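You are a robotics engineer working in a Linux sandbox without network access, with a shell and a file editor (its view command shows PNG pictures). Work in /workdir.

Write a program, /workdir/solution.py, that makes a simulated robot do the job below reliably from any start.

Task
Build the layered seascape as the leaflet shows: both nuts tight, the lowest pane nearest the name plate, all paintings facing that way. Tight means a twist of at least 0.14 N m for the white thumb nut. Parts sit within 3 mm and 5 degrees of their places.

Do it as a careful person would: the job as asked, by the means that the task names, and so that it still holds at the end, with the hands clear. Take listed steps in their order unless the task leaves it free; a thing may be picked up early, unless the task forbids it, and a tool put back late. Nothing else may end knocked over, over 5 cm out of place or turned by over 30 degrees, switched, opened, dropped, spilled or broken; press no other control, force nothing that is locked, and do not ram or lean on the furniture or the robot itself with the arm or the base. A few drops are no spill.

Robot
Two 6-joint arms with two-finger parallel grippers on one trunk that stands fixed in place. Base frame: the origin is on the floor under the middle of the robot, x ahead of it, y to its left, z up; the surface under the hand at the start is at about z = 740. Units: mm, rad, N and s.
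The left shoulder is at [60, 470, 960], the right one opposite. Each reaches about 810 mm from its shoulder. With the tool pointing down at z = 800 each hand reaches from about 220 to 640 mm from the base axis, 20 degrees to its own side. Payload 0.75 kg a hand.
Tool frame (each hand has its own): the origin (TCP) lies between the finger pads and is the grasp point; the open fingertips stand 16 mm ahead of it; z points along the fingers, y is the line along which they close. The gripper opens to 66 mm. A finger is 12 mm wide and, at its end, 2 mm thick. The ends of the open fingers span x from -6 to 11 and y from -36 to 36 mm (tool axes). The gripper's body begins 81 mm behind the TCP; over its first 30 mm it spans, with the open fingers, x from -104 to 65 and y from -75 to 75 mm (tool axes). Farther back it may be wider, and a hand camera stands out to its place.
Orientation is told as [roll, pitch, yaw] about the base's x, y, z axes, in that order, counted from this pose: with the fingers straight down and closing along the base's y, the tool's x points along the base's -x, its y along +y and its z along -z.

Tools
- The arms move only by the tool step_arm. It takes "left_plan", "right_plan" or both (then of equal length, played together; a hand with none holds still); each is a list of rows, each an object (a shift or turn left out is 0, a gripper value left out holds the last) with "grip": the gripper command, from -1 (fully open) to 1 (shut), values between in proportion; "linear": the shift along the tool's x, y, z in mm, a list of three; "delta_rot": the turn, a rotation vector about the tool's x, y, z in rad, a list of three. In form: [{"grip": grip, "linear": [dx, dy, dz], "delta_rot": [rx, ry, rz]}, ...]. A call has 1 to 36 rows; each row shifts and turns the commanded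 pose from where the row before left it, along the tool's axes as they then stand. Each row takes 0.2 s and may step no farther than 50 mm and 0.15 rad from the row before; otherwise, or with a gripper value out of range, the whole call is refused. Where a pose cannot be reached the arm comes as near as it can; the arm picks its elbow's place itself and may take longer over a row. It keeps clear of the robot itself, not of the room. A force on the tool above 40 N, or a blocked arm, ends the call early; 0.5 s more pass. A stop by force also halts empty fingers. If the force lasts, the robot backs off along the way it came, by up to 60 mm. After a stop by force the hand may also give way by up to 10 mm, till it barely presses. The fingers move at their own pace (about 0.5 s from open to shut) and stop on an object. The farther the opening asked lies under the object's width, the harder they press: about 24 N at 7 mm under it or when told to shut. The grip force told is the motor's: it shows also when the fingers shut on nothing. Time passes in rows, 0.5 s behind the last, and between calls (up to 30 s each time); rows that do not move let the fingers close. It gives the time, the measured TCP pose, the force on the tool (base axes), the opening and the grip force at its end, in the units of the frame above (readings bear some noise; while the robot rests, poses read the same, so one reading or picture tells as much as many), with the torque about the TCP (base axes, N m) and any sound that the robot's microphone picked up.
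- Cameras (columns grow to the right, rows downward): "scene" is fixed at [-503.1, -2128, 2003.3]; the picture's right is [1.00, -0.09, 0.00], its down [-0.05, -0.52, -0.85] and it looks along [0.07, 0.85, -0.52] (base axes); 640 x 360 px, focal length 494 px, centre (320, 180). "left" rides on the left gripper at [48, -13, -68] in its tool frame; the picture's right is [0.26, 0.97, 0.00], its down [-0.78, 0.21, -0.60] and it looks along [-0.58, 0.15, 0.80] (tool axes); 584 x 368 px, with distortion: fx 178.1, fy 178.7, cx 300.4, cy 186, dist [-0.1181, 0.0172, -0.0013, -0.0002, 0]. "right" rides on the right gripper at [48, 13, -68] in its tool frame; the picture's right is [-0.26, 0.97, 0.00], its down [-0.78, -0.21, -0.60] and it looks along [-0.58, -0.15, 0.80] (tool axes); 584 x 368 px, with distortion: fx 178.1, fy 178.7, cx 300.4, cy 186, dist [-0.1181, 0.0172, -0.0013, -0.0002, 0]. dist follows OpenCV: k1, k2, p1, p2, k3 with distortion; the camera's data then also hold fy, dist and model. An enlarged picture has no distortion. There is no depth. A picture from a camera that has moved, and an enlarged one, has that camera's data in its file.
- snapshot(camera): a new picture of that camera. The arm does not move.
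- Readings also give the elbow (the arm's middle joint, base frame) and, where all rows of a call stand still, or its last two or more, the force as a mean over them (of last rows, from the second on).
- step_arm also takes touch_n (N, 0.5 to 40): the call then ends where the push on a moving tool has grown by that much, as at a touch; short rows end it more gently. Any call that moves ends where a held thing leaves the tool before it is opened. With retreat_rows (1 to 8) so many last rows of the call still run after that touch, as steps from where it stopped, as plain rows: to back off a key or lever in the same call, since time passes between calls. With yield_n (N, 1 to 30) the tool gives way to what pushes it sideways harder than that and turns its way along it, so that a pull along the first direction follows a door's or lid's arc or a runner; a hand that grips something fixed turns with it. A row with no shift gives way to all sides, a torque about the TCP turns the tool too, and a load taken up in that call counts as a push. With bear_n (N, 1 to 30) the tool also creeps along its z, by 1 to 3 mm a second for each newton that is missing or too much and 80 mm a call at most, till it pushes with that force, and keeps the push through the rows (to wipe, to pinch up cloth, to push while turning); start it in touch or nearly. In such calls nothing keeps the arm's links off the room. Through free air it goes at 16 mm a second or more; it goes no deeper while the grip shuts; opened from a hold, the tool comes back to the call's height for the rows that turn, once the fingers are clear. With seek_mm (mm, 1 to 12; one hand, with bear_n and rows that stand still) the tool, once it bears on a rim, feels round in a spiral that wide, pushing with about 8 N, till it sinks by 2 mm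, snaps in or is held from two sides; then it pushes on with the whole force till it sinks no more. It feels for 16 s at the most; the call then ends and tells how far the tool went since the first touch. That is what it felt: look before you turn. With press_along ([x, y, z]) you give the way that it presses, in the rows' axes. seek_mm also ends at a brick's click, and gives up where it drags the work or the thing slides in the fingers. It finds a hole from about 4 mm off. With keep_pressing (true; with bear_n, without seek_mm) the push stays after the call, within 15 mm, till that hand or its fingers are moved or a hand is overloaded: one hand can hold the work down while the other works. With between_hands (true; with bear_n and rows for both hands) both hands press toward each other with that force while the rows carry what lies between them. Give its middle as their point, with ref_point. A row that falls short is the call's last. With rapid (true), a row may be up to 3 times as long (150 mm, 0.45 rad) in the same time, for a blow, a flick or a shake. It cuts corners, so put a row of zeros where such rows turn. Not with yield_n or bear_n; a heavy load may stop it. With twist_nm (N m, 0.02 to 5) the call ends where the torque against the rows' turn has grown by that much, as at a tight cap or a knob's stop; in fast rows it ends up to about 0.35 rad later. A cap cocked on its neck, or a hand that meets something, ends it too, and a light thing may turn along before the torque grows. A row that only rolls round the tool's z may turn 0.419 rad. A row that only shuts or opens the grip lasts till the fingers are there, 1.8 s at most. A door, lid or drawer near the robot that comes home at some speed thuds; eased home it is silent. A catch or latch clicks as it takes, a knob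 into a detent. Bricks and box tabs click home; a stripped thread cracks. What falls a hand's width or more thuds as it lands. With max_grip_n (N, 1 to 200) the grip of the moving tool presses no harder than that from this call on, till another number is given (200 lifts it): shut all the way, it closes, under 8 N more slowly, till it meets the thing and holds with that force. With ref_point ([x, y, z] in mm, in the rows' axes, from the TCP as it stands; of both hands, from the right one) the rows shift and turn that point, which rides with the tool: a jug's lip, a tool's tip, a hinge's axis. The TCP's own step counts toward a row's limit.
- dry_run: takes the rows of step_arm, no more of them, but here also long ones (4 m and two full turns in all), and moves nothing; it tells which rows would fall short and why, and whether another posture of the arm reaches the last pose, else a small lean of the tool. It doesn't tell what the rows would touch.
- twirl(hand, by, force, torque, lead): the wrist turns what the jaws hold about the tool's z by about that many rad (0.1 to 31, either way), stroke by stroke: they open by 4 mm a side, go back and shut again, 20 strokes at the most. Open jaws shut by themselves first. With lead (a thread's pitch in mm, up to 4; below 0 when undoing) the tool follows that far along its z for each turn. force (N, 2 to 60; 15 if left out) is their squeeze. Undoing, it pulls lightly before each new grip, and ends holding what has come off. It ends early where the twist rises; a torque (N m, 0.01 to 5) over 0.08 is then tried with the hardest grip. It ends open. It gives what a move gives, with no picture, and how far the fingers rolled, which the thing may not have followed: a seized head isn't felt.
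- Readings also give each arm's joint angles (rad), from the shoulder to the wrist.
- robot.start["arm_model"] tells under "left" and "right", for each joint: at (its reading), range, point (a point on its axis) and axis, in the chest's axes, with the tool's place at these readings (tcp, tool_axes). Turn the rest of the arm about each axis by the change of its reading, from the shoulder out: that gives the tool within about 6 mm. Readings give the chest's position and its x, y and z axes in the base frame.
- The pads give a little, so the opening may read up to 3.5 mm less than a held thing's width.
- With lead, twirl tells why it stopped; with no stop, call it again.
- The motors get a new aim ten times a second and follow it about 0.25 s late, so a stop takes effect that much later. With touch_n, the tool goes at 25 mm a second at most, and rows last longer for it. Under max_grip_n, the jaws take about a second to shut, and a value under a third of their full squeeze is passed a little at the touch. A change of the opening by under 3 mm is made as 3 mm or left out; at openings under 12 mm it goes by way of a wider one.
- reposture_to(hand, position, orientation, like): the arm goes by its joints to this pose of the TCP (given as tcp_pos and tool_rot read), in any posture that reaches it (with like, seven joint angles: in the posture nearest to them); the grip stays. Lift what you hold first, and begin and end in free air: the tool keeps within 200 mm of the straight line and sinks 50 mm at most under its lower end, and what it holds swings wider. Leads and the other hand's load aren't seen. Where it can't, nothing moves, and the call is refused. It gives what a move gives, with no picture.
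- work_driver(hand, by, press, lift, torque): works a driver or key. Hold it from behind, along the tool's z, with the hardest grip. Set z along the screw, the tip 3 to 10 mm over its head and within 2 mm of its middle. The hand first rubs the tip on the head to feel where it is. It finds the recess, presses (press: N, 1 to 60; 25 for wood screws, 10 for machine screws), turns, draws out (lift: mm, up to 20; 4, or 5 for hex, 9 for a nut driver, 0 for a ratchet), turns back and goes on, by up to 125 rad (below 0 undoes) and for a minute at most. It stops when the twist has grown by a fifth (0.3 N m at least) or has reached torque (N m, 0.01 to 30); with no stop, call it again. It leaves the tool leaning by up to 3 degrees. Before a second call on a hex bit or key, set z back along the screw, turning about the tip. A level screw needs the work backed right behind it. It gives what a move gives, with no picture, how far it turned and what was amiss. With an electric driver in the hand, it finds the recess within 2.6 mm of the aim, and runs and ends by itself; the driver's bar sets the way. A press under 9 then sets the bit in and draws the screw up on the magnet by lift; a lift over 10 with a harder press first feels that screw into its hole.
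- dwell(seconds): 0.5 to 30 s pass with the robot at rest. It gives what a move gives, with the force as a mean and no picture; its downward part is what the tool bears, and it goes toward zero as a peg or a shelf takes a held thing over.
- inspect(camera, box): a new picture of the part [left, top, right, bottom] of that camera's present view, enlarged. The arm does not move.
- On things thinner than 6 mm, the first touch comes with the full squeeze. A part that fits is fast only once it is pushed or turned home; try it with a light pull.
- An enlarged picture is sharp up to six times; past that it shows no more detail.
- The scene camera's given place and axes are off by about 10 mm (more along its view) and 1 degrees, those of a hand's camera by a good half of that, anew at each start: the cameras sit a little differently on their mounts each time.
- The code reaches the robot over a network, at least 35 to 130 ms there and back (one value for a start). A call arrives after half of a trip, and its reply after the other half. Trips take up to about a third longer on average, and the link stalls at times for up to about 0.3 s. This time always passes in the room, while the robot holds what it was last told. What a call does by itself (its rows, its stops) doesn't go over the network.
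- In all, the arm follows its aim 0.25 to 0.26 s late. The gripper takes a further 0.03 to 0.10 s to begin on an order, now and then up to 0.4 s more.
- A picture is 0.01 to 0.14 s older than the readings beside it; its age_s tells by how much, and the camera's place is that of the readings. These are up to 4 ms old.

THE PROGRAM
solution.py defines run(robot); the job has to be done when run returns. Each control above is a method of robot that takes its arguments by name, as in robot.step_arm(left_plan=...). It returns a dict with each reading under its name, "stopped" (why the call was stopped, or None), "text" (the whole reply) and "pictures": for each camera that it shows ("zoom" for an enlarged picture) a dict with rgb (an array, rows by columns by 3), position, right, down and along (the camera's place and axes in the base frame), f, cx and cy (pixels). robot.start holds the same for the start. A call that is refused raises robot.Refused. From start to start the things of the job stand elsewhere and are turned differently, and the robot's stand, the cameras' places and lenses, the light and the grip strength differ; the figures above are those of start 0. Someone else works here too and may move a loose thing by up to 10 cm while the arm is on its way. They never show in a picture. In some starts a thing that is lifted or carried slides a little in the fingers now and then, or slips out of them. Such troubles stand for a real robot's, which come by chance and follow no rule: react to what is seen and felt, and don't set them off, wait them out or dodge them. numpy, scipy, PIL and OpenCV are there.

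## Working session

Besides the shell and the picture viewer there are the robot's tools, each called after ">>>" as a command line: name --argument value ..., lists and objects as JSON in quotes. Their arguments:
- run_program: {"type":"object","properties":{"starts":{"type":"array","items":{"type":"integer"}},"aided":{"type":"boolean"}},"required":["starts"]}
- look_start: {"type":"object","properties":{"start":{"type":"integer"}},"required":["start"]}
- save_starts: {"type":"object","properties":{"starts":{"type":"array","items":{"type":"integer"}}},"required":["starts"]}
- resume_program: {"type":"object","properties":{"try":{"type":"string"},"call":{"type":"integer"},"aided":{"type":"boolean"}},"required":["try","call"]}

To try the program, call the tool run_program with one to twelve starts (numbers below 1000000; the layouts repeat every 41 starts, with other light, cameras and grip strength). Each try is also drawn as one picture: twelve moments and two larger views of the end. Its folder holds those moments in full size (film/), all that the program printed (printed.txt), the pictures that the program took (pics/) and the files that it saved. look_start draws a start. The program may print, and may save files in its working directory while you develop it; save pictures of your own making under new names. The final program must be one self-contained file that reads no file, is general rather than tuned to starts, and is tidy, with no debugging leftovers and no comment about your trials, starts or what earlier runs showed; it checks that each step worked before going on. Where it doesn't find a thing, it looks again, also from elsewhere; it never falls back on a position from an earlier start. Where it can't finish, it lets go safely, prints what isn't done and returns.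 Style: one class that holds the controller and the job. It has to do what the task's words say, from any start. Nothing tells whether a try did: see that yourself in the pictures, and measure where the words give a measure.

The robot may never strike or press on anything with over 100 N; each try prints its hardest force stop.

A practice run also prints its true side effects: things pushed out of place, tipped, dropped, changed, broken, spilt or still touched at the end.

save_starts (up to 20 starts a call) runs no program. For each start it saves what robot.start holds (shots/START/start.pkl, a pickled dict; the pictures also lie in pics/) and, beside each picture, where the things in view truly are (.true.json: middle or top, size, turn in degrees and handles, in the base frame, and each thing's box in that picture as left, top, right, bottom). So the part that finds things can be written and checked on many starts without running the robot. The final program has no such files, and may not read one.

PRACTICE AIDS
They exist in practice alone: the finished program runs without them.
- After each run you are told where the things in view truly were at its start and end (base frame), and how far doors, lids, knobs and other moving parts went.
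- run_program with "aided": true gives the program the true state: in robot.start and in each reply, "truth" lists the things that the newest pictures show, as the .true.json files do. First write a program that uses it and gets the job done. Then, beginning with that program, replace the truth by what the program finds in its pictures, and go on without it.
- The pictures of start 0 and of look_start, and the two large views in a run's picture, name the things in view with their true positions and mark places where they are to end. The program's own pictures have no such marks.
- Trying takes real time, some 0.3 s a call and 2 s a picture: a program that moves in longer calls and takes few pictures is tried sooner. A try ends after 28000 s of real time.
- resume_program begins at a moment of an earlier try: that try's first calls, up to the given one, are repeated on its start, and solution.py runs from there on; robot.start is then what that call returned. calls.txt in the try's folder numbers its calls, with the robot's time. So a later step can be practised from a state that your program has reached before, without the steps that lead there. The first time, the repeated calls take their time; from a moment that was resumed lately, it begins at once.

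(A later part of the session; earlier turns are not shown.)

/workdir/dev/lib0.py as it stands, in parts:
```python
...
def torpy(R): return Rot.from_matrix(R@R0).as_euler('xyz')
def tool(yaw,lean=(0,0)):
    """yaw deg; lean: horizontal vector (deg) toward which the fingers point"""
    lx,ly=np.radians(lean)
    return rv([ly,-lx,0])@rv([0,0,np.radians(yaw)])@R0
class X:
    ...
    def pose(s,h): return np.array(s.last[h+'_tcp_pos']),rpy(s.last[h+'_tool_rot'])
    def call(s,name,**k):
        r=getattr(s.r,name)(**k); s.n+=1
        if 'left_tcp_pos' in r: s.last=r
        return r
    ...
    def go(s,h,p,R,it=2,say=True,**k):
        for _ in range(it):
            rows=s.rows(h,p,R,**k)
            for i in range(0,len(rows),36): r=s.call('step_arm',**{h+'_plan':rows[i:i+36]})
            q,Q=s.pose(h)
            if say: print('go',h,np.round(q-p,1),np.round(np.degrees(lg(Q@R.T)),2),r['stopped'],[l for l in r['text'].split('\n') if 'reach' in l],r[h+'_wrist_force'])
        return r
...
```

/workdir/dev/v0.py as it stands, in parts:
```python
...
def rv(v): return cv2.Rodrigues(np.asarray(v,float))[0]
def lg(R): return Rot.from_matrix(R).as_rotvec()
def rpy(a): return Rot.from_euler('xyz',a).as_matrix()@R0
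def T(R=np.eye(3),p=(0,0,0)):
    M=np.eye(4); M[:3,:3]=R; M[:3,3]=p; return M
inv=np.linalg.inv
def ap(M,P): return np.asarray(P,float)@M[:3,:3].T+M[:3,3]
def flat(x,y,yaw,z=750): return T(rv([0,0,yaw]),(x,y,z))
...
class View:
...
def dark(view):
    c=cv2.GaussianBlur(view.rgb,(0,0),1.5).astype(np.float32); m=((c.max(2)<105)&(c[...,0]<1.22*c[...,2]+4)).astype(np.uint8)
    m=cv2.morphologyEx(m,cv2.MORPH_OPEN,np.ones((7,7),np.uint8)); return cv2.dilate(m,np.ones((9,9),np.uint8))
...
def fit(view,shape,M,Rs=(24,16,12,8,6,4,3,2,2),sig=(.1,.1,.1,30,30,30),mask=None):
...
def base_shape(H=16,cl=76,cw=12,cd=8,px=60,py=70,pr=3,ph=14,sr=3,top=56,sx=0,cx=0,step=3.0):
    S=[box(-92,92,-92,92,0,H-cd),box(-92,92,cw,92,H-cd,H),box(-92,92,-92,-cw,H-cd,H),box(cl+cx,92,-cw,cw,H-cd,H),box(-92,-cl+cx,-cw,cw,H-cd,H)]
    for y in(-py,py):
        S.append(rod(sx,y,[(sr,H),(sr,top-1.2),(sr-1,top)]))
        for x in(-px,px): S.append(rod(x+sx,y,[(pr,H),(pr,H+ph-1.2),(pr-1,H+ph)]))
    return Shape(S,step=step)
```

View /workdir/pics/m.png

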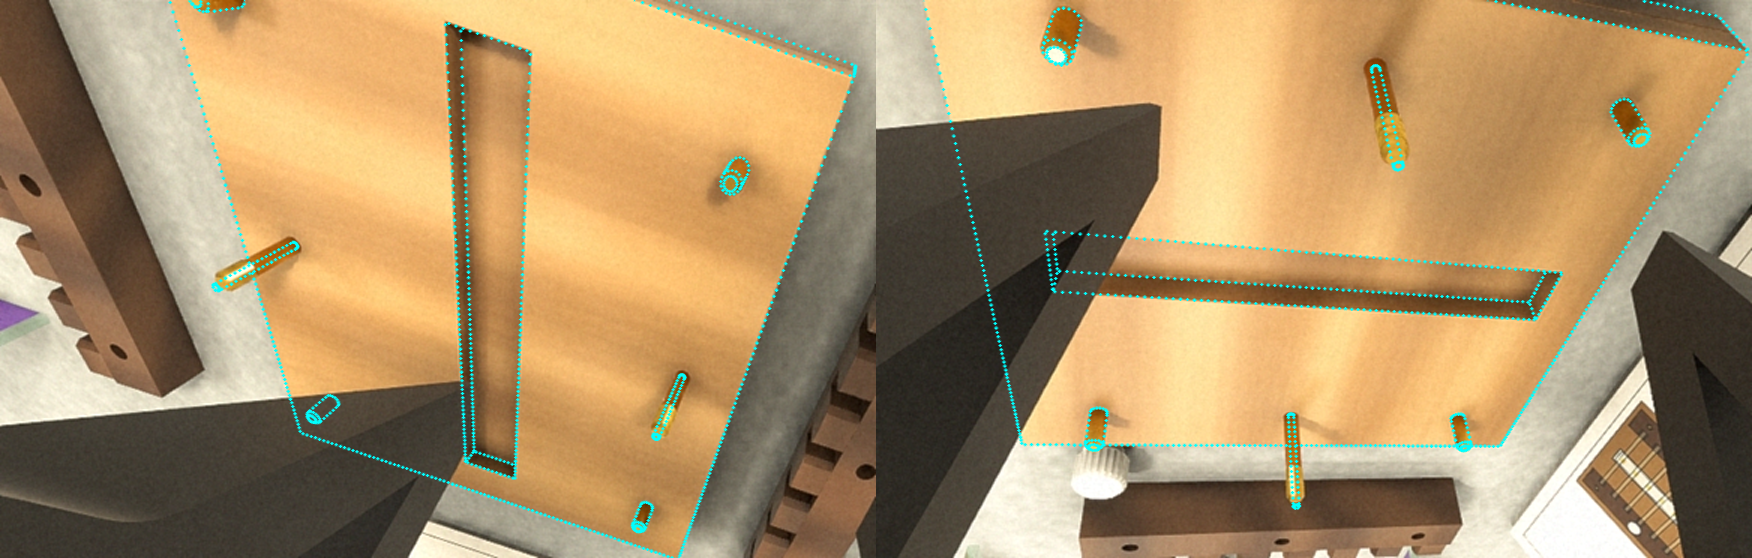

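```bash
cd /workdir/dev; cat > t3.py <<'E'
from v0 import *
S=base_shape(H=18,cl=75.5,cw=11.5,cd=8,px=66,py=71,pr=3,ph=14,sr=3,top=55.5)
out={}
for st,b in ((0,(535,30)),(19,(485,-20)),(30,(435,-20))):
    L=pickle.load(open(f'../runs/008_start{st}/log.pkl','rb')); B=flat(*b,0); D=[]; prev={}
    for e in L:
        if e['tag']=='f': continue
        v=View(e['pic']); mk=dark(v); h=e['cam']; best=None
        for c in [np.eye(4)]+prev.get(h,[])[-3:]:
            M,q,inf=fit(v,S,inv(v.T@c)@B,Rs=(14,10,8,6,4,3,2,2),mask=mk)
            if best is None or q>best[1]: best=(M,q,inf)
        M,q,inf=best; E=B@inv(M); c=inv(v.T)@E
        if q>.65: prev.setdefault(h,[]).append(c)
        Rt=rpy(e['last'][h+'_tool_rot'])
        if st==0 or e['tag']=='b': print(st,e['n'],h[0],e['tag'],round(q,2),np.round(E[:3,3]-v.T[:3,3],1),np.round(np.degrees(lg(E[:3,:3]@v.T[:3,:3].T)),1),np.round(e['last'][h+'_joint angles'],2)[[0,1,3,4,5,6]]) if st==0 else None
        D.append(dict(h=h,q=np.array(e['last'][h+'_joint angles']),read=v.T,true=E,score=q,H=inf[-1],M=M,B=B,tag=e['tag'],tcp=T(Rt,e['last'][h+'_tcp_pos']),force=e['last'][h+'_wrist_force'],mom=e['last'][h+'_moment']))
    out[st]=D
pickle.dump(out,open('cams008.pkl','wb'))
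E
time python3 t3.py
```

```text
0 3 l a 0.89 [-4.8 -3.2 -4.9] [-0.4 -2.1 -1.2] [ 0.96  0.61  1.21 -0.44  1.08  1.17]
0 5 l a 0.91 [-3.3  0.1 -6.2] [ 0.3 -1.8  0.1] [ 0.58  0.45  1.59  0.48  0.7  -0.58]
0 7 l a 0.85 [-3.3 -2.  -6. ] [ 0.6 -2.   0.4] [0.58 0.75 1.09 0.38 1.01 0.77]
0 9 l a 0.81 [-2.  -1.1 -3.7] [ 0.3 -1.5  0.1] [ 0.6   0.78  1.11  0.34  0.84 -0.9 ]
0 11 l b 0.8 [-2.1 -1.2 -3.9] [ 0.4 -1.6 -0. ] [ 0.6   0.82  1.12  0.35  0.84 -0.93]
0 13 l b 0.83 [-2.7 -0.9 -4. ] [ 0.3 -1.6  0.1] [ 0.6   0.78  1.14  0.35  0.83 -0.92]
0 15 l a 0.81 [-7.1 -3.2 -3.2] [ 0.4 -2.3 -0.4] [0.72 0.54 1.59 0.14 0.41 2.21]
0 17 l a 0.81 [-4.4 -2.5 -5.5] [-0.2 -2.3 -0.4] [0.71 0.68 1.23 0.01 0.73 0.26]
0 19 l a 0.89 [-3.8 -1.3 -5.5] [ 0.2 -2.2 -0.3] [0.69 0.48 1.62 0.27 0.6  0.31]
0 21 l a 0.84 [-6.8 -2.1 -4. ] [-0.1 -2.2 -0.5] [ 0.77  0.52  1.52 -0.01  0.53  1.84]
0 23 l b 0.86 [-6.1 -2.4 -3.8] [-0.  -2.2 -0.6] [ 0.78  0.52  1.52 -0.03  0.53  1.86]
0 25 l b 0.84 [-6.  -2.6 -3.2] [-0.  -2.1 -0.5] [ 0.78  0.55  1.49 -0.02  0.54  1.87]
0 27 l a 0.8 [-5.2 -3.5 -2.4] [ 0.5 -2.  -0.4] [0.75 0.59 1.4  0.06 0.7  2.52]
0 29 l a 0.88 [-6.3 -2.9 -5.3] [-0.  -2.8 -0.5] [ 0.81  0.64  1.18 -0.14  1.03  2.06]
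0 31 l a 0.81 [-4.7 -3.  -2.7] [ 0.7 -2.  -0.1] [0.72 0.64 1.32 0.18 0.76 2.37]
0 33 l a 0.86 [-3.6 -3.6 -5.2] [-0.1 -2.6 -0.3] [ 0.88  0.82  0.74 -0.19  1.41  1.58]
0 35 l b 0.84 [-3.7 -3.1 -4.8] [-0.1 -2.5 -0.5] [ 0.88  0.81  0.76 -0.2   1.4   1.58]
0 37 l b 0.83 [-2.9 -3.8 -4.5] [-0.1 -2.5 -0.4] [ 0.89  0.87  0.73 -0.19  1.42  1.59]
0 39 l a 0.91 [-5.2 -1.4 -5.6] [-0.5 -2.1 -0.9] [0.78 0.44 1.76 0.04 0.25 0.54]
0 41 l a 0.86 [-2.9 -2.2 -6.1] [ 0.3 -1.9  0.5] [ 0.57  0.78  0.92  0.35  1.24 -0.33]
0 43 l a 0.81 [-3.2 -2.9 -5.4] [ 0.2 -2.2 -0. ] [0.68 0.71 1.02 0.1  1.14 0.64]
0 45 l a 0.82 [-2.1 -4.   0.2] [-0.1 -1.1 -1. ] [ 0.88  0.66  1.17 -0.37  1.02  2.22]
0 47 l b 0.84 [-2.2 -4.5 -0. ] [ 0.  -1.1 -1. ] [ 0.89  0.66  1.17 -0.38  1.02  2.22]
0 49 l b 0.86 [-2.3 -4.7  0.2] [-0.1 -1.2 -0.9] [ 0.89  0.71  1.13 -0.37  1.04  2.23]
0 51 l a 0.87 [-2.6 -5.1 -2.8] [-0.1 -1.6 -0.9] [ 0.94  0.74  0.92 -0.39  1.26 -0.76]
0 53 l a 0.84 [-2.4 -2.8 -3.9] [ 0.1 -1.9 -0.1] [ 0.7   0.81  0.87  0.01  1.21 -0.62]
0 55 l a 0.66 [ 9.7  2.3 -4. ] [-1.6 -0.1 -2. ] [ 0.75  0.34  1.85 -0.09  0.35  0.29]
0 57 l a 0.86 [-3.9 -1.1 -6.8] [ 0.1 -2.3  0.3] [0.61 0.77 1.05 0.33 1.   0.1 ]
0 59 l b 0.84 [-2.2 -1.7 -5.8] [ 0.4 -1.9  0.1] [0.6  0.78 1.04 0.34 1.   0.09]
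0 61 l b 0.83 [-0.5 -1.9 -4.5] [ 0.5 -1.5 -0.1] [0.61 0.78 1.05 0.34 1.   0.11]
0 63 l a 0.83 [-4.3 -2.5 -3.6] [-0.7 -1.4 -1.3] [ 0.81  0.45  1.66 -0.28  0.45 -0.08]
0 65 l a 0.8 [-3.2 -3.  -4.2] [-0.2 -2.  -0.9] [ 0.82  0.73  1.06 -0.22  1.02  0.57]
0 78 r a 0.77 [ 1.1 -1.4 -1.1] [-1.3  0.4  0.4] [ 0.89  0.86  0.96 -0.14  0.91  2.37]
0 80 r a 0.71 [ 0.4  1.2 -2.7] [-1.8  0.3  1. ] [0.76 0.7  1.29 0.2  0.6  1.53]
0 82 r a 0.75 [-1.1  1.5 -3.6] [-1.9 -0.4  0.7] [0.79 0.62 1.25 0.1  0.78 1.62]
0 84 r a 0.77 [-0.5  0.7 -3.3] [-1.9 -0.2  0.7] [0.82 0.6  1.23 0.1  0.87 1.88]
0 86 r b 0.78 [-1.2  0.5 -3.3] [-1.8 -0.3  0.6] [0.82 0.6  1.2  0.1  0.88 1.9 ]
0 88 r b 0.77 [-1.9  0.6 -4.8] [-1.9 -0.6  0.8] [0.83 0.56 1.22 0.09 0.87 1.89]
0 90 r a 0.78 [-1.8  5.4  0.4] [-2.5 -0.5  0.7] [ 0.75  0.73  1.11  0.22  0.82 -0.09]
0 92 r a 0.79 [ 0.3  2.1 -1.3] [-1.9 -0.7 -0. ] [ 0.91  0.92  0.72 -0.2   1.2   1.28]
0 94 r a 0.76 [-0.5  5.4  2.3] [-2.8 -0.2  0.7] [ 0.77  0.86  0.98  0.03  0.86 -0.06]
0 96 r a 0.76 [-0.5  2.2 -1.4] [-1.9 -0.8 -0.1] [ 0.94  0.93  0.73 -0.31  1.08  1.28]
0 98 r b 0.73 [ 0.1  2.8 -1.4] [-2.  -0.7 -0.2] [ 0.95  0.99  0.7  -0.32  1.09  1.31]
0 100 r b 0.75 [ 0.1  2.  -0.7] [-1.9 -0.7 -0.1] [ 0.95  0.92  0.75 -0.32  1.07  1.29]
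0 102 r a 0.81 [ 1.   0.1 -1.1] [-1.6 -0.4  0.3] [ 1.    0.75  1.13 -0.34  0.99  2.38]
0 104 r a 0.73 [-0.7  3.4 -0.3] [-1.7 -0.9 -0.2] [ 0.94  0.88  0.75 -0.33  1.2   0.61]
0 106 r a 0.76 [-1.   3.7 -0.2] [-2.2 -0.5  0.8] [ 0.65  0.74  1.1   0.3   0.94 -0.02]
0 108 r a 0.79 [-0.4  2.1 -2.7] [-2.1 -0.6  0.3] [0.74 0.81 0.7  0.18 1.32 0.99]
0 110 r b 0.75 [ 0.8  2.7 -1.8] [-2.2 -0.4  0.4] [0.75 0.86 0.68 0.18 1.34 1.01]
0 112 r b 0.78 [ 0.8  3.8 -1.7] [-2.4 -0.3  0.4] [0.75 0.8  0.72 0.18 1.32 1.  ]
0 114 r a 0.83 [-2.3  4.7  1.2] [-2.1 -0.4  0.4] [ 0.71  0.81  0.84  0.14  1.13 -0.74]
0 116 r a 0.78 [-1.8  6.   3.1] [-2.9 -0.6  0.7] [ 0.67  0.91  0.75  0.29  1.2  -0.64]
0 118 r a 0.71 [-3.   3.8 -0.5] [-1.6 -0.3  0.6] [ 0.79  0.85  1.11  0.11  0.63 -0.74]
0 120 r a 0.82 [-0.8  5.9  2.1] [-2.5 -0.2  0.6] [ 0.68  0.81  0.82  0.19  1.18 -0.76]
0 122 r b 0.84 [-1.2  5.5  1.9] [-2.3 -0.1  0.5] [ 0.68  0.78  0.84  0.2   1.17 -0.77]
0 124 r b 0.81 [-2.4  5.3  1.2] [-2.3 -0.5  0.6] [ 0.67  0.81  0.84  0.2   1.16 -0.78]
0 126 r a 0.81 [-3.2  5.7  0.4] [-1.9 -0.8  0.1] [ 0.92  0.74  1.05 -0.38  0.95 -0.58]
0 128 r a 0.79 [-2.9  3.5 -1.5] [-1.4 -0.6  0.6] [ 0.85  0.54  1.59 -0.2   0.3  -0.47]
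0 130 r a 0.77 [-1.1  1.3 -2.7] [-2.  -0.9 -0. ] [ 0.92  0.86  0.74 -0.24  1.18  1.67]
0 132 r a 0.73 [-1.1  4.2 -1. ] [-2.1 -0.9 -0.2] [ 0.87  1.    0.64 -0.24  1.21  0.72]
0 134 r b 0.71 [-0.5  4.3 -0.3] [-2.2 -0.8 -0. ] [ 0.87  1.03  0.66 -0.24  1.19  0.72]
0 136 r b 0.69 [ 0.1  3.9 -0.8] [-2.1 -0.7  0. ] [ 0.86  0.96  0.71 -0.25  1.17  0.72]
0 138 r a 0.78 [-0.2  7.1  3.1] [-3.  -0.3  0.5] [ 0.75  0.72  1.03  0.1   1.03 -0.12]
0 140 r a 0.81 [ 0.4 -0.8 -2.9] [-1.6  0.1  0.6] [ 0.87  0.64  1.09 -0.04  1.01  2.6 ]
real	0m44.638s
user	0m44.324s
sys	0m0.354s
```

```bash
cd /workdir/dev; cat > t4.py <<'E'
from v0 import *
from scipy.optimize import least_squares
np.set_printoptions(suppress=True,linewidth=160,precision=2)
out=pickle.load(open('cams008.pkl','rb'))
def fk(am,q):
    M=np.eye(4); ax=[];pt=[]
    for j in range(7):
        a=np.array(am['axis'][j]);p=np.array(am['point'][j])+[0,0,960]
        ax.append(M[:3,:3]@a);pt.append(ap(M,p))
        if j!=2:
            R=rv(a/np.linalg.norm(a)*(q[j]-am['at'][j])); M=M@T(R,p-R@p)
    return M@T(np.array(am['tool_axes']).T,np.array(am['tcp'])+[0,0,960]),np.array(ax),np.array(pt)
for st in out:
    am=pickle.load(open(f'../shots/{st}/start.pkl','rb'))['arm_model']
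    for h in('left','right'):
        D=[d for d in out[st] if d['h']==h and d['score']>.68]
        for d in D: d['fk']=fk(am[h],d['q'])
        print(st,h,len(D),'fk vs read',np.abs([d['fk'][0][:3,3]-d['tcp'][:3,3] for d in D]).max(0))
        def pred(x,d):
            F,ax,pt=d['fk']; dq=np.insert(x[:6],2,0)
            tz=d['tcp'][:3,2]
            ms=[(.8,(pt[1]+pt[3])/2,1),(.6,(pt[3]+pt[5])/2,3),(.9,pt[5]+90*tz,5)]
            tau=np.array([sum(ax[j]@np.cross(c-pt[j],[0,0,-9.8*m])/1000 for m,c,k in ms if k>=j) for j in range(7)])
            dq=dq+np.array([0,x[12],0,x[13],x[14],x[15],0])*tau+np.array([0,0,0,0,x[19],x[20],0])*np.tanh(tau/.05)
            M=T(rv([x[16],x[17],0]),[0,0,x[18]*100]); M=T(p=pt[1])@M@T(p=-pt[1])
            for j in range(7):
                R=rv(ax[j]*dq[j]); M=M@T(R,pt[j]-R@pt[j])
            return M@d['read']@T(rv(x[6:9]),x[9:12]*100)
        def res(x,pri):
            r=[]
            for d in D:
                E=inv(d['M'])@inv(pred(x,d))@d['B']; e=np.r_[lg(E[:3,:3]),E[:3,3]]
                C=inv(d['H'])+np.diag([.002**2]*3+[.4**2]*3); r.append(np.linalg.cholesky(inv(C)).T@e)
            return np.r_[np.concatenate(r),x/pri]
        for name,pri in (('off+mount',[.03]*6+[.015]*3+[.06]*3+[1e-6]*9),('+sag',[.03]*6+[.015]*3+[.06]*3+[.004,.006,.03,.03]+[1e-6]*5),('+root',[.03]*6+[.015]*3+[.06]*3+[.004,.006,.03,.03]+[.01,.01,.02,1e-6,1e-6]),('+play',[.03]*6+[.015]*3+[.06]*3+[.004,.006,.03,.03]+[1e-6]*3+[.01,.01])):
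            s=least_squares(res,np.zeros(21),args=(np.array(pri),),loss='soft_l1'); x=s.x
            e=[]
            for d in D:
                E=inv(d['M'])@inv(pred(x,d))@d['B']; e.append(np.r_[np.degrees(lg(E[:3,:3])),E[:3,3]])
            print('  ',name,round(s.cost),'rms',np.std(e,0),'\n      dq',np.degrees(x[:6]),'mount',np.degrees(x[6:9]),x[9:12]*100,'sag',np.degrees(x[12:16]),np.degrees(x[16:]))
E
time python3 t4.py
```

```text
0 left 31 fk vs read [0.87 0.68 1.01]
   off+mount 64 rms [0.17 0.35 0.12 0.4  0.29 0.62] 
      dq [ 0.59 -0.2   1.16 -1.42 -2.06  0.56] mount [-0.38 -0.17 -0.14] [ 0.12 -0.82 -0.74] sag [-0.  0.  0. -0.] [ 0. -0. -0.  0. -0.]
   +sag 55 rms [0.18 0.34 0.12 0.29 0.26 0.64] 
      dq [ 0.6  -0.2   0.33 -1.45 -2.09  0.61] mount [-0.38 -0.2  -0.15] [ 0.15 -1.87  0.66] sag [-0.04  0.3   0.64  0.09] [ 0. -0. -0.  0. -0.]
   +root 43 rms [0.12 0.36 0.1  0.26 0.23 0.61] 
      dq [ 0.68 -0.08  0.15 -1.37 -1.82  0.66] mount [-0.23 -0.19 -0.24] [ 0.26  0.42 -1.44] sag [-0.02  0.27  0.18 -0.2 ] [ 0.07 -0.44 -2.66 -0.   -0.  ]
   +play 55 rms [0.18 0.34 0.12 0.29 0.26 0.64] 
      dq [ 0.6  -0.2   0.32 -1.45 -1.95  0.61] mount [-0.38 -0.2  -0.15] [ 0.15 -1.87  0.67] sag [-0.04  0.31  0.63  0.1 ] [ 0.   -0.   -0.    0.   -0.14]
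0 right 32 fk vs read [0.56 0.75 1.1 ]
   off+mount 67 rms [0.37 0.28 0.12 0.28 0.35 0.5 ] 
      dq [ 0.48  0.82 -0.92 -1.46  1.03  0.18] mount [-0.15 -0.35 -0.21] [ 2.81  3.   -0.67] sag [-0. -0.  0.  0.] [-0. -0. -0.  0.  0.]
   +sag 59 rms [0.39 0.28 0.11 0.26 0.24 0.37] 
      dq [ 0.45  1.1  -1.08 -1.41  0.94  0.18] mount [-0.17 -0.31 -0.23] [ 2.68  2.54 -0.37] sag [-0.04  0.02  0.2   0.71] [-0. -0.  0. -0.  0.]
   +root 46 rms [0.32 0.26 0.1  0.23 0.23 0.34] 
      dq [ 0.56  0.62 -1.15 -1.29  0.91  0.31] mount [-0.   -0.24 -0.11] [2.32 2.63 0.54] sag [-0.04  0.05  0.22  0.77] [-0.79 -0.02  0.81  0.    0.  ]
   +play 59 rms [0.39 0.28 0.11 0.26 0.24 0.37] 
      dq [ 0.45  1.11 -1.08 -1.41  0.86  0.17] mount [-0.17 -0.31 -0.23] [ 2.68  2.55 -0.38] sag [-0.04  0.02  0.23  0.7 ] [-0.   -0.    0.   -0.01  0.09]
19 left 32 fk vs read [0.72 0.68 0.71]
   off+mount 106 rms [0.39 0.32 0.13 0.52 0.43 0.63] 
      dq [ 0.01  0.35  0.09  0.51 -0.78 -1.26] mount [ 0.1  -0.44  0.1 ] [-2.06  2.17  5.18] sag [ 0.  0.  0. -0.] [ 0. -0. -0.  0. -0.]
   +sag 93 rms [0.38 0.32 0.12 0.4  0.33 0.66] 
      dq [ 0.01  0.1  -0.08  0.48 -0.75 -1.29] mount [ 0.14 -0.39  0.07] [-2.13  1.39  6.65] sag [-0.01  0.14  0.61 -0.39] [ 0. -0. -0. -0. -0.]
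   +root 63 rms [0.3  0.29 0.11 0.32 0.33 0.63] 
      dq [ 0.1  -0.28 -0.94  0.61 -0.42 -1.13] mount [ 0.37 -0.51  0.02] [-1.68  4.37  4.03] sag [ 0.    0.31 -0.12 -0.69] [ 0.22 -0.34 -4.73  0.    0.  ]
   +play 93 rms [0.38 0.32 0.12 0.4  0.34 0.66] 
      dq [ 0.01  0.12 -0.09  0.48 -0.63 -1.28] mount [ 0.14 -0.4   0.08] [-2.12  1.42  6.61] sag [-0.01  0.15  0.73 -0.4 ] [ 0.   -0.   -0.   -0.03 -0.13]
19 right 1 fk vs read [0.24 0.61 0.56]
   off+mount 3 rms [0. 0. 0. 0. 0. 0.] 
      dq [ 1.02 -0.59  0.59 -1.06 -1.94  1.03] mount [-0.28 -1.2  -0.38] [ 7.72 -4.22 -2.  ] sag [-0.  0.  0. -0.] [-0. -0. -0.  0. -0.]
   +sag 3 rms [0. 0. 0. 0. 0. 0.] 
      dq [ 1.06 -0.37  0.57 -1.03 -2.02  1.05] mount [-0.26 -1.18 -0.37] [ 7.15 -4.03 -1.43] sag [-0.05  0.08  0.19 -0.25] [-0. -0. -0.  0. -0.]
   +root 3 rms [0. 0. 0. 0. 0. 0.] 
      dq [ 1.05 -0.37  0.57 -0.88 -1.99  1.07] mount [-0.27 -1.08 -0.35] [ 6.96 -4.08 -1.44] sag [-0.05  0.08  0.16 -0.25] [-0.16 -0.18 -0.09  0.   -0.  ]
   +play 3 rms [0. 0. 0. 0. 0. 0.] 
      dq [ 1.07 -0.37  0.58 -0.97 -1.91  1.08] mount [-0.25 -1.15 -0.36] [ 7.18 -3.97 -1.46] sag [-0.05  0.08  0.18 -0.24] [-0.   -0.   -0.    0.09 -0.15]
30 left 32 fk vs read [0.71 0.87 0.99]
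   off+mount 147 rms [0.54 0.86 0.23 0.67 0.65 1.51] 
      dq [-0.16  0.3   0.15  0.29 -0.4  -2.4 ] mount [0.31 0.03 0.49] [ 0.57 -2.59  1.05] sag [-0. -0. -0.  0.] [ 0. -0. -0.  0.  0.]
   +sag 136 rms [0.52 0.85 0.23 0.59 0.58 1.45] 
      dq [-0.16  0.48  0.32  0.29 -0.4  -2.33] mount [ 0.32 -0.01  0.55] [ 0.73 -3.23  1.92] sag [-0.04 -0.04  0.28  0.46] [ 0. -0. -0.  0. -0.]
   +root 124 rms [0.49 0.85 0.23 0.52 0.56 1.49] 
      dq [-0.02  0.44  0.16  0.38 -0.42 -2.19] mount [ 0.51 -0.    0.44] [ 0.87 -2.51  2.05] sag [-0.03  0.02  0.26  0.44] [ 0.2  -0.52 -0.56  0.   -0.  ]
   +play 136 rms [0.51 0.86 0.23 0.61 0.56 1.44] 
      dq [-0.16  0.43  0.32  0.29 -0.35 -2.34] mount [ 0.32 -0.01  0.55] [ 0.73 -3.32  2.  ] sag [-0.04 -0.04 -0.13  0.53] [ 0.   -0.   -0.    0.08 -0.05]
30 right 25 fk vs read [0.78 0.64 0.67]
   off+mount 78 rms [0.28 0.55 0.19 0.63 0.38 1.2 ] 
      dq [-0.23  0.17  0.22  0.82 -0.11  6.83] mount [-0.51 -0.03  0.41] [ 4.83 -2.76  2.27] sag [-0.  0.  0.  0.] [-0. -0. -0.  0.  0.]
   +sag 73 rms [0.27 0.55 0.19 0.57 0.38 1.11] 
      dq [-0.25  0.14  0.21  0.84 -0.05  6.78] mount [-0.48  0.03  0.42] [ 4.6  -3.49  3.29] sag [-0.02  0.01  0.74  0.3 ] [-0. -0. -0. -0. -0.]
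   +root 67 rms [0.25 0.54 0.19 0.54 0.37 1.09] 
      dq [-0.19  0.26 -0.    0.95  0.07  6.85] mount [-0.39 -0.01  0.38] [ 4.78 -2.35  2.28] sag [-0.02  0.04  0.64  0.17] [-0.09 -0.33 -1.33 -0.   -0.  ]
   +play 72 rms [0.27 0.55 0.19 0.58 0.38 1.11] 
      dq [-0.25  0.16  0.19  0.84 -0.1   6.79] mount [-0.48  0.03  0.42] [ 4.61 -3.44  3.22] sag [-0.02  0.02  1.07  0.27] [-0.   -0.   -0.   -0.07  0.04]
real	1m43.859s
user	1m42.962s
sys	0m0.135s
```

```bash
cd /workdir; cat > dev/e4.py <<'E'
def run(robot):
    np.set_printoptions(suppress=True,precision=1,linewidth=200)
    x=X(robot); h='left'; p=np.array([420,60,850.]); R=tool(0,(10,-10))
    def show(tag,r):
        q,Q=x.pose(h); print(tag,r['t'],q-p,np.round(np.degrees(lg(Q@R.T)),2).tolist(),r[h+'_wrist_force'],r['stopped'])
    def st(rows,tag,**k): show(tag,x.call('step_arm',left_plan=rows,**k))
    def lin(d): return {'linear':(R.T@np.array(d,float)).tolist()}
    x.go(h,p,R,it=1)
    st([{}],'zero'); st([{}]*5,'zero5'); show('dwell',x.call('dwell',seconds=2))
    for d in ([1,0,0],[-1,0,0],[0,1,0],[0,0,-1],[0,0,1]):
        for i in range(5): st([lin(d)],str(d))
    print('closed loop')
    for k in range(3):
        st([lin(np.array([[20,0,20],[-20,20,20],[0,0,30]][k]))],'away')
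        for i in range(4):
            st(x.rows(h,p,R),'fix')
    print('dither')
    for k in range(3):
        rows=[]
        for a in (6,4,2.5,1.5):
            rows+=[lin([a,a,a]),lin([-2*a,-2*a,-2*a]),lin([a,a,a])]
        st(rows,'dither')
        st(x.rows(h,p,R),'fix')
    print('slow descent')
    for k in range(3):
        st([lin([0,0,30])],'up'); st([lin([0,0,-3])]*10,'down')
    st([lin([0,0,30])],'up'); st([lin([0,0,-10])]*3,'down touch',touch_n=5)
    st([lin([0,0,-10])]*12,'down touch',touch_n=5)
    st([{}],'zero');st([{}],'zero')
    st([lin([0,0,-1])]*3,'more');st([lin([0,0,-1])]*3,'more')
    st([lin([0,0,10])]*3,'up')
    st([{}]*10,'bear',bear_n=5); print(x.last['text'])
    st([lin([0,0,10])]*3,'up')
    print(robot.dry_run(left_plan=[lin([300,0,0])])['text'])
E
cat dev/lib0.py dev/e4.py > solution.py
```

```text
(no output)
```

>>> run_program --starts '[0]'

```text
start 0: the program ran to its end; ended at 72 s after 67 calls; force stops 0; side effects: none; picture: runs/009_start0/film.png
truly, at the start (base frame, mm): seascape base middle [535.0, 30.0, 778.0], turned -90.0 degrees; light bar middle [388.0, 13.0, 758.0], turned 10.0 degrees; notched rail middle [545.0, 169.0, 763.0], turned 90.0 degrees; notched rail middle [544.0, -144.0, 763.0], turned 91.0 degrees; sand pane middle [405.0, -245.0, 775.0], turned -90.0 degrees; surf pane middle [390.0, 305.0, 781.0], turned -90.0 degrees; wave pane middle [515.0, -245.0, 787.0], turned -90.0 degrees; boat pane middle [475.0, 305.0, 793.0], turned -90.0 degrees; lighthouse pane middle [560.0, 305.0, 799.0], turned -90.0 degrees; hill pane middle [630.0, -265.0, 805.0], turned -90.0 degrees; sunset pane middle [652.0, 325.0, 811.0], turned -90.0 degrees; white thumb nut middle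 [466.0, -101.0, 759.0], turned 167.0 degrees; white thumb nut middle [422.0, 285.0, 759.0], turned -178.0 degrees; seascape board middle [605.0, 30.0, 751.0], turned -90.0 degrees
truly, at the end (base frame, mm): seascape base middle [535.0, 30.0, 778.0], turned -90.0 degrees; light bar middle [388.0, 13.0, 758.0], turned 10.0 degrees; notched rail middle [545.0, 169.0, 763.0], turned 90.0 degrees; notched rail middle [544.0, -144.0, 763.0], turned 91.0 degrees; sand pane middle [405.0, -245.0, 775.0], turned -90.0 degrees; surf pane middle [390.0, 305.0, 781.0], turned -90.0 degrees; wave pane middle [515.0, -245.0, 787.0], turned -90.0 degrees; boat pane middle [475.0, 305.0, 793.0], turned -90.0 degrees; lighthouse pane middle [560.0, 305.0, 799.0], turned -90.0 degrees; hill pane middle [630.0, -265.0, 805.0], turned -90.0 degrees; sunset pane middle [652.0, 325.0, 811.0], turned -90.0 degrees; white thumb nut middle [466.0, -101.0, 759.0], turned 167.0 degrees; white thumb nut middle [422.0, 285.0, 759.0], turned -178.0 degrees; seascape board middle [605.0, 30.0, 751.0], turned -90.0 degrees; seascape leaflet middle [777.0, 30.0, 883.0], turned -90.0 degrees
02] [-4.0, 3.8, 1.2] None
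fix 49.6 [ 1.2 -0.2 -0.3] [-0.09, -0.14, 0.02] [4.7, -6.0, 2.2] None
slow descent
up 50.4 [-3.7  5.4  6.7] [1.64, 1.26, 0.02] [-0.3, 2.2, -8.2] None
down 53.0 [ 0.9 -1.1  5.5] [-0.48, -0.49, -0.11] [3.9, -4.0, 5.5] None
up 53.7 [-3.   4.5  8.8] [1.47, 1.2, -0.01] [-2.1, 2.0, -7.5] None
down 56.3 [ 2.1 -2.2  7.5] [-0.59, -0.55, -0.07] [2.6, -2.4, 5.9] None
up 57.1 [-3.   4.3  8.8] [1.59, 1.15, 0.07] [-1.0, 1.1, -7.8] None
down 59.6 [ 1.2 -1.3  6.2] [-0.48, -0.43, -0.05] [3.4, -3.4, 4.8] None
up 60.4 [-3.6  4.8  8.2] [1.64, 1.26, 0.08] [-0.3, 1.3, -7.8] None
down touch 61.6 [-2.1  2.8  9.3] [1.19, 0.86, 0.01] [3.9, -4.9, 0.6] stopped in row 2 (left hand): the force on the tool changed by as much as was asked; the commanded pose now lies on the row's line, as far along as the tool got
down touch 63.1 [-3.6  4.4  4.4] [1.47, 1.09, -0.0] [-7.9, 9.7, -2.9] stopped in row 2 (left hand): the force on the tool changed by as much as was asked; the commanded pose now lies on the row's line, as far along as the tool got
zero 63.9 [-4.4  5.4  4.5] [1.75, 1.38, -0.02] [-8.3, 8.5, -2.1] None
zero 64.6 [-4.2  5.3  4.8] [1.64, 1.38, -0.04] [-7.7, 7.8, -3.2] None
more 65.8 [-4.1  5.1  5. ] [1.64, 1.26, -0.04] [-2.7, 2.8, 1.1] None
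more 66.9 [-3.4  4.3  4.9] [1.36, 1.09, 0.03] [-1.6, 2.2, 1.9] None
up 68.1 [-5.6  7.3 11.8] [3.05, 2.42, 0.11] [-0.8, 1.0, -8.4] None
bear 70.7 [0.1 0.1 5.8] [1.47, 1.15, 0.05] [-11.3, 13.4, 1.7] None
t: 70.7
left_tcp_pos: [420.1, 60.1, 855.8]
left_tool_rot: [-0.15, -0.154, 0.012]
left_wrist_force: [-11.3, 13.4, 1.7]
left_mean force: [-6.01, 7.16, -1.95]
left_moment: [0.28, 0.23, 0.01]
left_opening: 66.0
left_grasp_force: 0.0
left_joint angles: [0.857, 0.635, 0.0, 1.33, -0.023, 0.963, 0.867]
left_elbow: [208.2, 299.1, 1165.8]
right_tcp_pos: [310.9, -170.0, 1052.5]
right_tool_rot: [-0.007, 0.011, 0.002]
right_wrist_force: [-0.1, 0.4, 0.1]
right_mean force: [-0.04, 0.06, 0.11]
right_moment: [-0.02, 0.0, -0.04]
right_opening: 66.0
right_grasp_force: 0.2
right_joint angles: [0.873, 0.115, 0.0, 1.452, 0.003, 1.587, 0.871]
right_elbow: [119.9, -397.9, 1251.1]
left joints allow a turn about the tool's z of: [3.84, -2.094]
chest position: [-0.0, 0.1, 960.0]
chest axes: [[1.0, 0.0, 0.0], [0.0, 1.0, 0.0], [0.0, 0.0, 1.0]]
up 71.8 [ 0.   0.9 16.8] [2.65, 2.08, 0.17] [-3.5, 4.5, -6.9] None
left hand would fall short: row 1 (row 1: the arm is stretched; short by 175.0 mm and 0.0 rad; no clear posture reaches the last pose from here)
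```

```bash
cd /workdir; cat $(ls -d runs/*|tail -1)/printed.txt | head -62
```

```text
go left [-1.9  1.4  3.9] [ 0.2  0.3 -0.1] None [] [-11.2, 12.0, 2.0]
zero 3.1 [-0.5  0.5  4.2] [0.02, -0.08, -0.08] [-7.9, 8.2, 1.9] None
zero5 4.6 [-0.2  0.4  4.2] [0.02, -0.08, -0.08] [-6.2, 7.7, 2.8] None
dwell 7.2 [0.4 0.5 4.1] [-0.09, -0.14, -0.1] [-6.1, 6.3, 1.6] None
[1, 0, 0] 8.1 [0.5 0.4 4.1] [-0.09, -0.14, -0.1] [-9.0, 11.4, 1.1] None
[1, 0, 0] 8.8 [ 0.8 -0.1  4. ] [-0.09, -0.14, -0.1] [-12.0, 14.7, 1.0] None
[1, 0, 0] 9.6 [1.2 0.  4.1] [-0.09, -0.14, 0.02] [-12.0, 12.1, 0.3] None
[1, 0, 0] 10.4 [3.  0.  3.7] [-0.2, -0.25, -0.0] [-13.6, 12.6, -0.4] None
[1, 0, 0] 11.2 [ 3.5 -0.6  3.6] [-0.09, -0.25, 0.02] [-12.2, 13.2, 0.5] None
[-1, 0, 0] 11.9 [ 3.7 -0.6  3.6] [-0.2, -0.25, -0.0] [-5.0, 6.0, 2.1] None
[-1, 0, 0] 12.7 [ 3.7 -0.7  3.6] [-0.2, -0.25, -0.0] [-5.9, 6.2, 2.0] None
[-1, 0, 0] 13.4 [ 3.7 -0.7  3.5] [-0.2, -0.25, 0.06] [-1.0, 1.8, 1.6] None
[-1, 0, 0] 14.2 [ 3.1 -1.1  3.4] [-0.21, -0.14, 0.06] [3.6, -4.6, 3.0] None
[-1, 0, 0] 15.0 [ 2.4 -0.4  2.2] [0.02, -0.08, 0.1] [6.2, -6.0, 2.7] None
[0, 1, 0] 15.7 [2.1 0.  1.4] [0.02, -0.08, 0.1] [6.8, -6.4, 2.9] None
[0, 1, 0] 16.5 [ 1.   0.8 -0.5] [0.19, 0.04, 0.07] [7.3, -8.6, 1.7] None
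[0, 1, 0] 17.3 [ 0.4  1.7 -1.8] [0.3, 0.27, 0.09] [7.6, -9.8, 1.8] None
[0, 1, 0] 18.1 [-0.2  2.7 -2.9] [0.41, 0.27, 0.11] [6.4, -10.6, 0.8] None
[0, 1, 0] 18.9 [-0.2  3.4 -3.7] [0.46, 0.33, 0.0] [9.3, -10.7, 0.3] None
[0, 0, -1] 19.6 [ 0.   4.2 -4.4] [0.47, 0.27, 0.0] [8.1, -10.2, 0.6] None
[0, 0, -1] 20.4 [-0.3  4.5 -5.2] [0.47, 0.27, 0.0] [8.9, -9.8, 1.1] None
[0, 0, -1] 21.2 [-0.6  4.6 -5.9] [0.46, 0.33, 0.0] [8.3, -8.6, 0.9] None
[0, 0, -1] 21.9 [-0.4  4.5 -5.9] [0.47, 0.27, 0.0] [3.7, -3.9, 1.0] None
[0, 0, -1] 22.7 [-0.1  4.5 -6.5] [0.3, 0.16, -0.03] [7.3, -8.5, 1.1] None
[0, 0, 1] 23.5 [-0.2  4.7 -6.7] [0.3, 0.16, -0.03] [5.5, -6.8, 0.7] None
[0, 0, 1] 24.2 [-0.3  4.7 -6.7] [0.41, 0.16, -0.01] [0.7, -1.8, -0.7] None
[0, 0, 1] 25.0 [-0.4  5.  -6.7] [0.41, 0.27, -0.01] [0.5, -0.1, -3.2] None
[0, 0, 1] 25.8 [-1.   5.5 -7. ] [0.58, 0.39, 0.02] [-1.0, -0.1, -2.5] None
[0, 0, 1] 26.5 [-1.1  5.6 -7. ] [0.58, 0.39, 0.02] [0.4, -1.5, -2.6] None
closed loop
away 27.3 [17.2  6.6 16.9] [0.35, 0.16, -0.02] [-10.5, 9.8, -1.7] None
fix 28.0 [ 5.4 -1.2  7. ] [-0.38, -0.08, -0.03] [5.5, -5.7, 3.5] None
fix 28.8 [-0.9 -0.1 -2.7] [-0.09, -0.19, 0.08] [6.7, -6.3, 2.6] None
fix 29.6 [-2.2  1.6 -2.6] [0.46, 0.33, 0.12] [-9.7, 11.4, -0.9] None
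fix 30.4 [-1.   0.  -1.1] [0.3, 0.16, 0.03] [-8.7, 9.6, -1.6] None
away 31.1 [-18.5  17.8   7.7] [0.97, 0.85, 0.2] [13.0, -13.3, -1.9] None
fix 32.1 [-4.5  1.2 18.7] [-1.26, -1.07, -0.32] [-12.4, 12.5, -0.5] None
fix 32.9 [ 1.5 -3.   0.2] [-0.09, -0.08, -0.1] [-12.1, 13.4, 1.0] None
fix 33.6 [ 1.5 -1.2 -2.8] [0.13, 0.15, 0.06] [6.1, -7.7, 3.2] None
fix 34.4 [-0.4  1.  -6.1] [0.46, 0.44, 0.0] [8.1, -10.7, 1.1] None
away 35.2 [-2.6  5.   9.1] [1.7, 1.43, -0.03] [-0.9, 0.7, -7.9] None
fix 36.0 [ 3.1 -2.2  9.3] [-0.65, -0.49, -0.08] [12.4, -13.7, -2.1] None
fix 36.7 [ 2.  -0.6  4.4] [-0.76, -0.61, -0.1] [9.6, -11.5, 0.0] None
fix 37.5 [0.1 0.3 3.2] [-0.2, -0.43, 0.4] [2.2, -1.1, -2.0] None
fix 38.3 [-1.6 -0.2  3. ] [-0.26, -0.03, 0.05] [-6.9, 8.1, -0.9] None
dither
dither 41.2 [-1.3  0.   3. ] [-0.32, -0.08, -0.14] [-0.3, 1.8, 1.0] None
fix 42.0 [-1.2 -0.3  4. ] [-0.1, 0.04, -0.1] [-12.5, 14.6, -1.5] None
dither 44.9 [-0.5  0.4  2. ] [0.13, 0.27, -0.06] [-5.4, 4.9, 0.8] None
fix 45.9 [ 1.9 -1.   2.5] [-0.37, -0.48, -0.03] [1.6, -1.2, 3.3] None
dither 48.9 [ 1.3 -0.2 -0.1] [-0.09, -0.14, 0.02] [-4.0, 3.8, 1.2] None
fix 49.6 [ 1.2 -0.2 -0.3] [-0.09, -0.14, 0.02] [4.7, -6.0, 2.2] None
slow descent
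up 50.4 [-3.7  5.4  6.7] [1.64, 1.26, 0.02] [-0.3, 2.2, -8.2] None
down 53.0 [ 0.9 -1.1  5.5] [-0.48, -0.49, -0.11] [3.9, -4.0, 5.5] None
up 53.7 [-3.   4.5  8.8] [1.47, 1.2, -0.01] [-2.1, 2.0, -7.5] None
down 56.3 [ 2.1 -2.2  7.5] [-0.59, -0.55, -0.07] [2.6, -2.4, 5.9] None
up 57.1 [-3.   4.3  8.8] [1.59, 1.15, 0.07] [-1.0, 1.1, -7.8] None
down 59.6 [ 1.2 -1.3  6.2] [-0.48, -0.43, -0.05] [3.4, -3.4, 4.8] None
up 60.4 [-3.6  4.8  8.2] [1.64, 1.26, 0.08] [-0.3, 1.3, -7.8] None
down touch 61.6 [-2.1  2.8  9.3] [1.19, 0.86, 0.01] [3.9, -4.9, 0.6] stopped in row 2 (left hand): the force on the tool changed by as much as was asked; the commanded pose now lies on the row's line, as far along as the tool got
down touch 63.1 [-3.6  4.4  4.4] [1.47, 1.09, -0.0] [-7.9, 9.7, -2.9] stopped in row 2 (left hand): the force on the tool changed by as much as was asked; the commanded pose now lies on the row's line, as far along as the tool got
```

```bash
cd /workdir; cat > dev/kin0.py <<'E'
def Tm(R=np.eye(3),p=(0,0,0)):
    M=np.eye(4); M[:3,:3]=R; M[:3,3]=p; return M
def fk(sg,q):
    """sg=+1 left; q six joints"""
    R=rv([0,0,-sg*q[0]]); p=np.array([60,470*sg,960.])
    R=R@rv([0,q[1],0]); p=p+R@[59.55,0,300]
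    R=R@rv([0,q[2],0]); p=p+R@[0,0,300]
    R=R@rv([0,0,-sg*q[3]])@rv([0,q[4],0])@rv([0,0,-sg*q[5]])
    return Tm(R,p+R@[0,0,200])
def ik(sg,M):
    R=M[:3,:3]; w=M[:3,3]-200*R[:,2]-[60,470*sg,960.]; az=np.arctan2(w[1],w[0]); d=np.linalg.norm(w); a=np.hypot(59.55,300); o=np.arctan2(59.55,300)
    e=np.arccos(np.clip((d*d-a*a-9e4)/(600*a),-1,1)); q1=np.arctan2(np.hypot(w[0],w[1]),w[2])-np.arctan2(300*np.sin(e),a+300*np.cos(e))-o; q2=e+o
    W=(rv([0,0,az])@rv([0,q1+q2,0])).T@R
    return np.array([-sg*az,q1,q2,-sg*np.arctan2(W[1,2],W[0,2]),np.arccos(W[2,2]),-sg*np.arctan2(W[2,1],-W[2,0])])
E
cat > dev/e5.py <<'E'
def run(robot):
    x=X(robot); D=[]
    try:
      for P,lean,yaw in (([400,60,850],(10,10),0),([480,60,870],(0,25),60),([330,200,900],(0,0),-40)):
        C={};q0={}
        for h,sg in(('left',1),('right',-1)):
            C[h]=Tm(tool(-yaw*sg,(lean[0],-sg*lean[1])),[P[0],sg*(P[1]+100),P[2]+80])
            r=x.call('reposture_to',hand=h,position=C[h][:3,3].tolist(),orientation=torpy(C[h][:3,:3]).tolist()); q0[h]=ik(sg,C[h]); print(r['text'],q0[h])
        amp=np.array([.03,.07,.07,.07,.07,.07])
        s=np.r_[np.linspace(0,1,6)[1:],np.linspace(1,-1,17)[1:],np.linspace(-1,1,17)[1:],1,1,1,-1,-1,1,1]
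        for a in s:
            k={};qc={}
            for h,sg in(('left',1),('right',-1)):
                qc[h]=q0[h]+a*amp*[1,-1,1,1,1,1]; N=fk(sg,qc[h]); d=np.linalg.inv(C[h])@N; n=1 if np.linalg.norm(d[:3,3])<40 else 3
                w=lg(d[:3,:3]); k[h+'_plan']=[{'linear':(rv(w*i/3).T@d[:3,3]/3).tolist(),'delta_rot':(w/3).tolist()} for i in range(3)]; C[h]=N
            r=x.call('step_arm',**k); D.append((qc,{a:b for a,b in r.items() if a!='pictures'}))
    finally: pickle.dump(D,open('log.pkl','wb'))
E
cat dev/lib0.py dev/kin0.py dev/e5.py > solution.py
```

```text
(no output)
```

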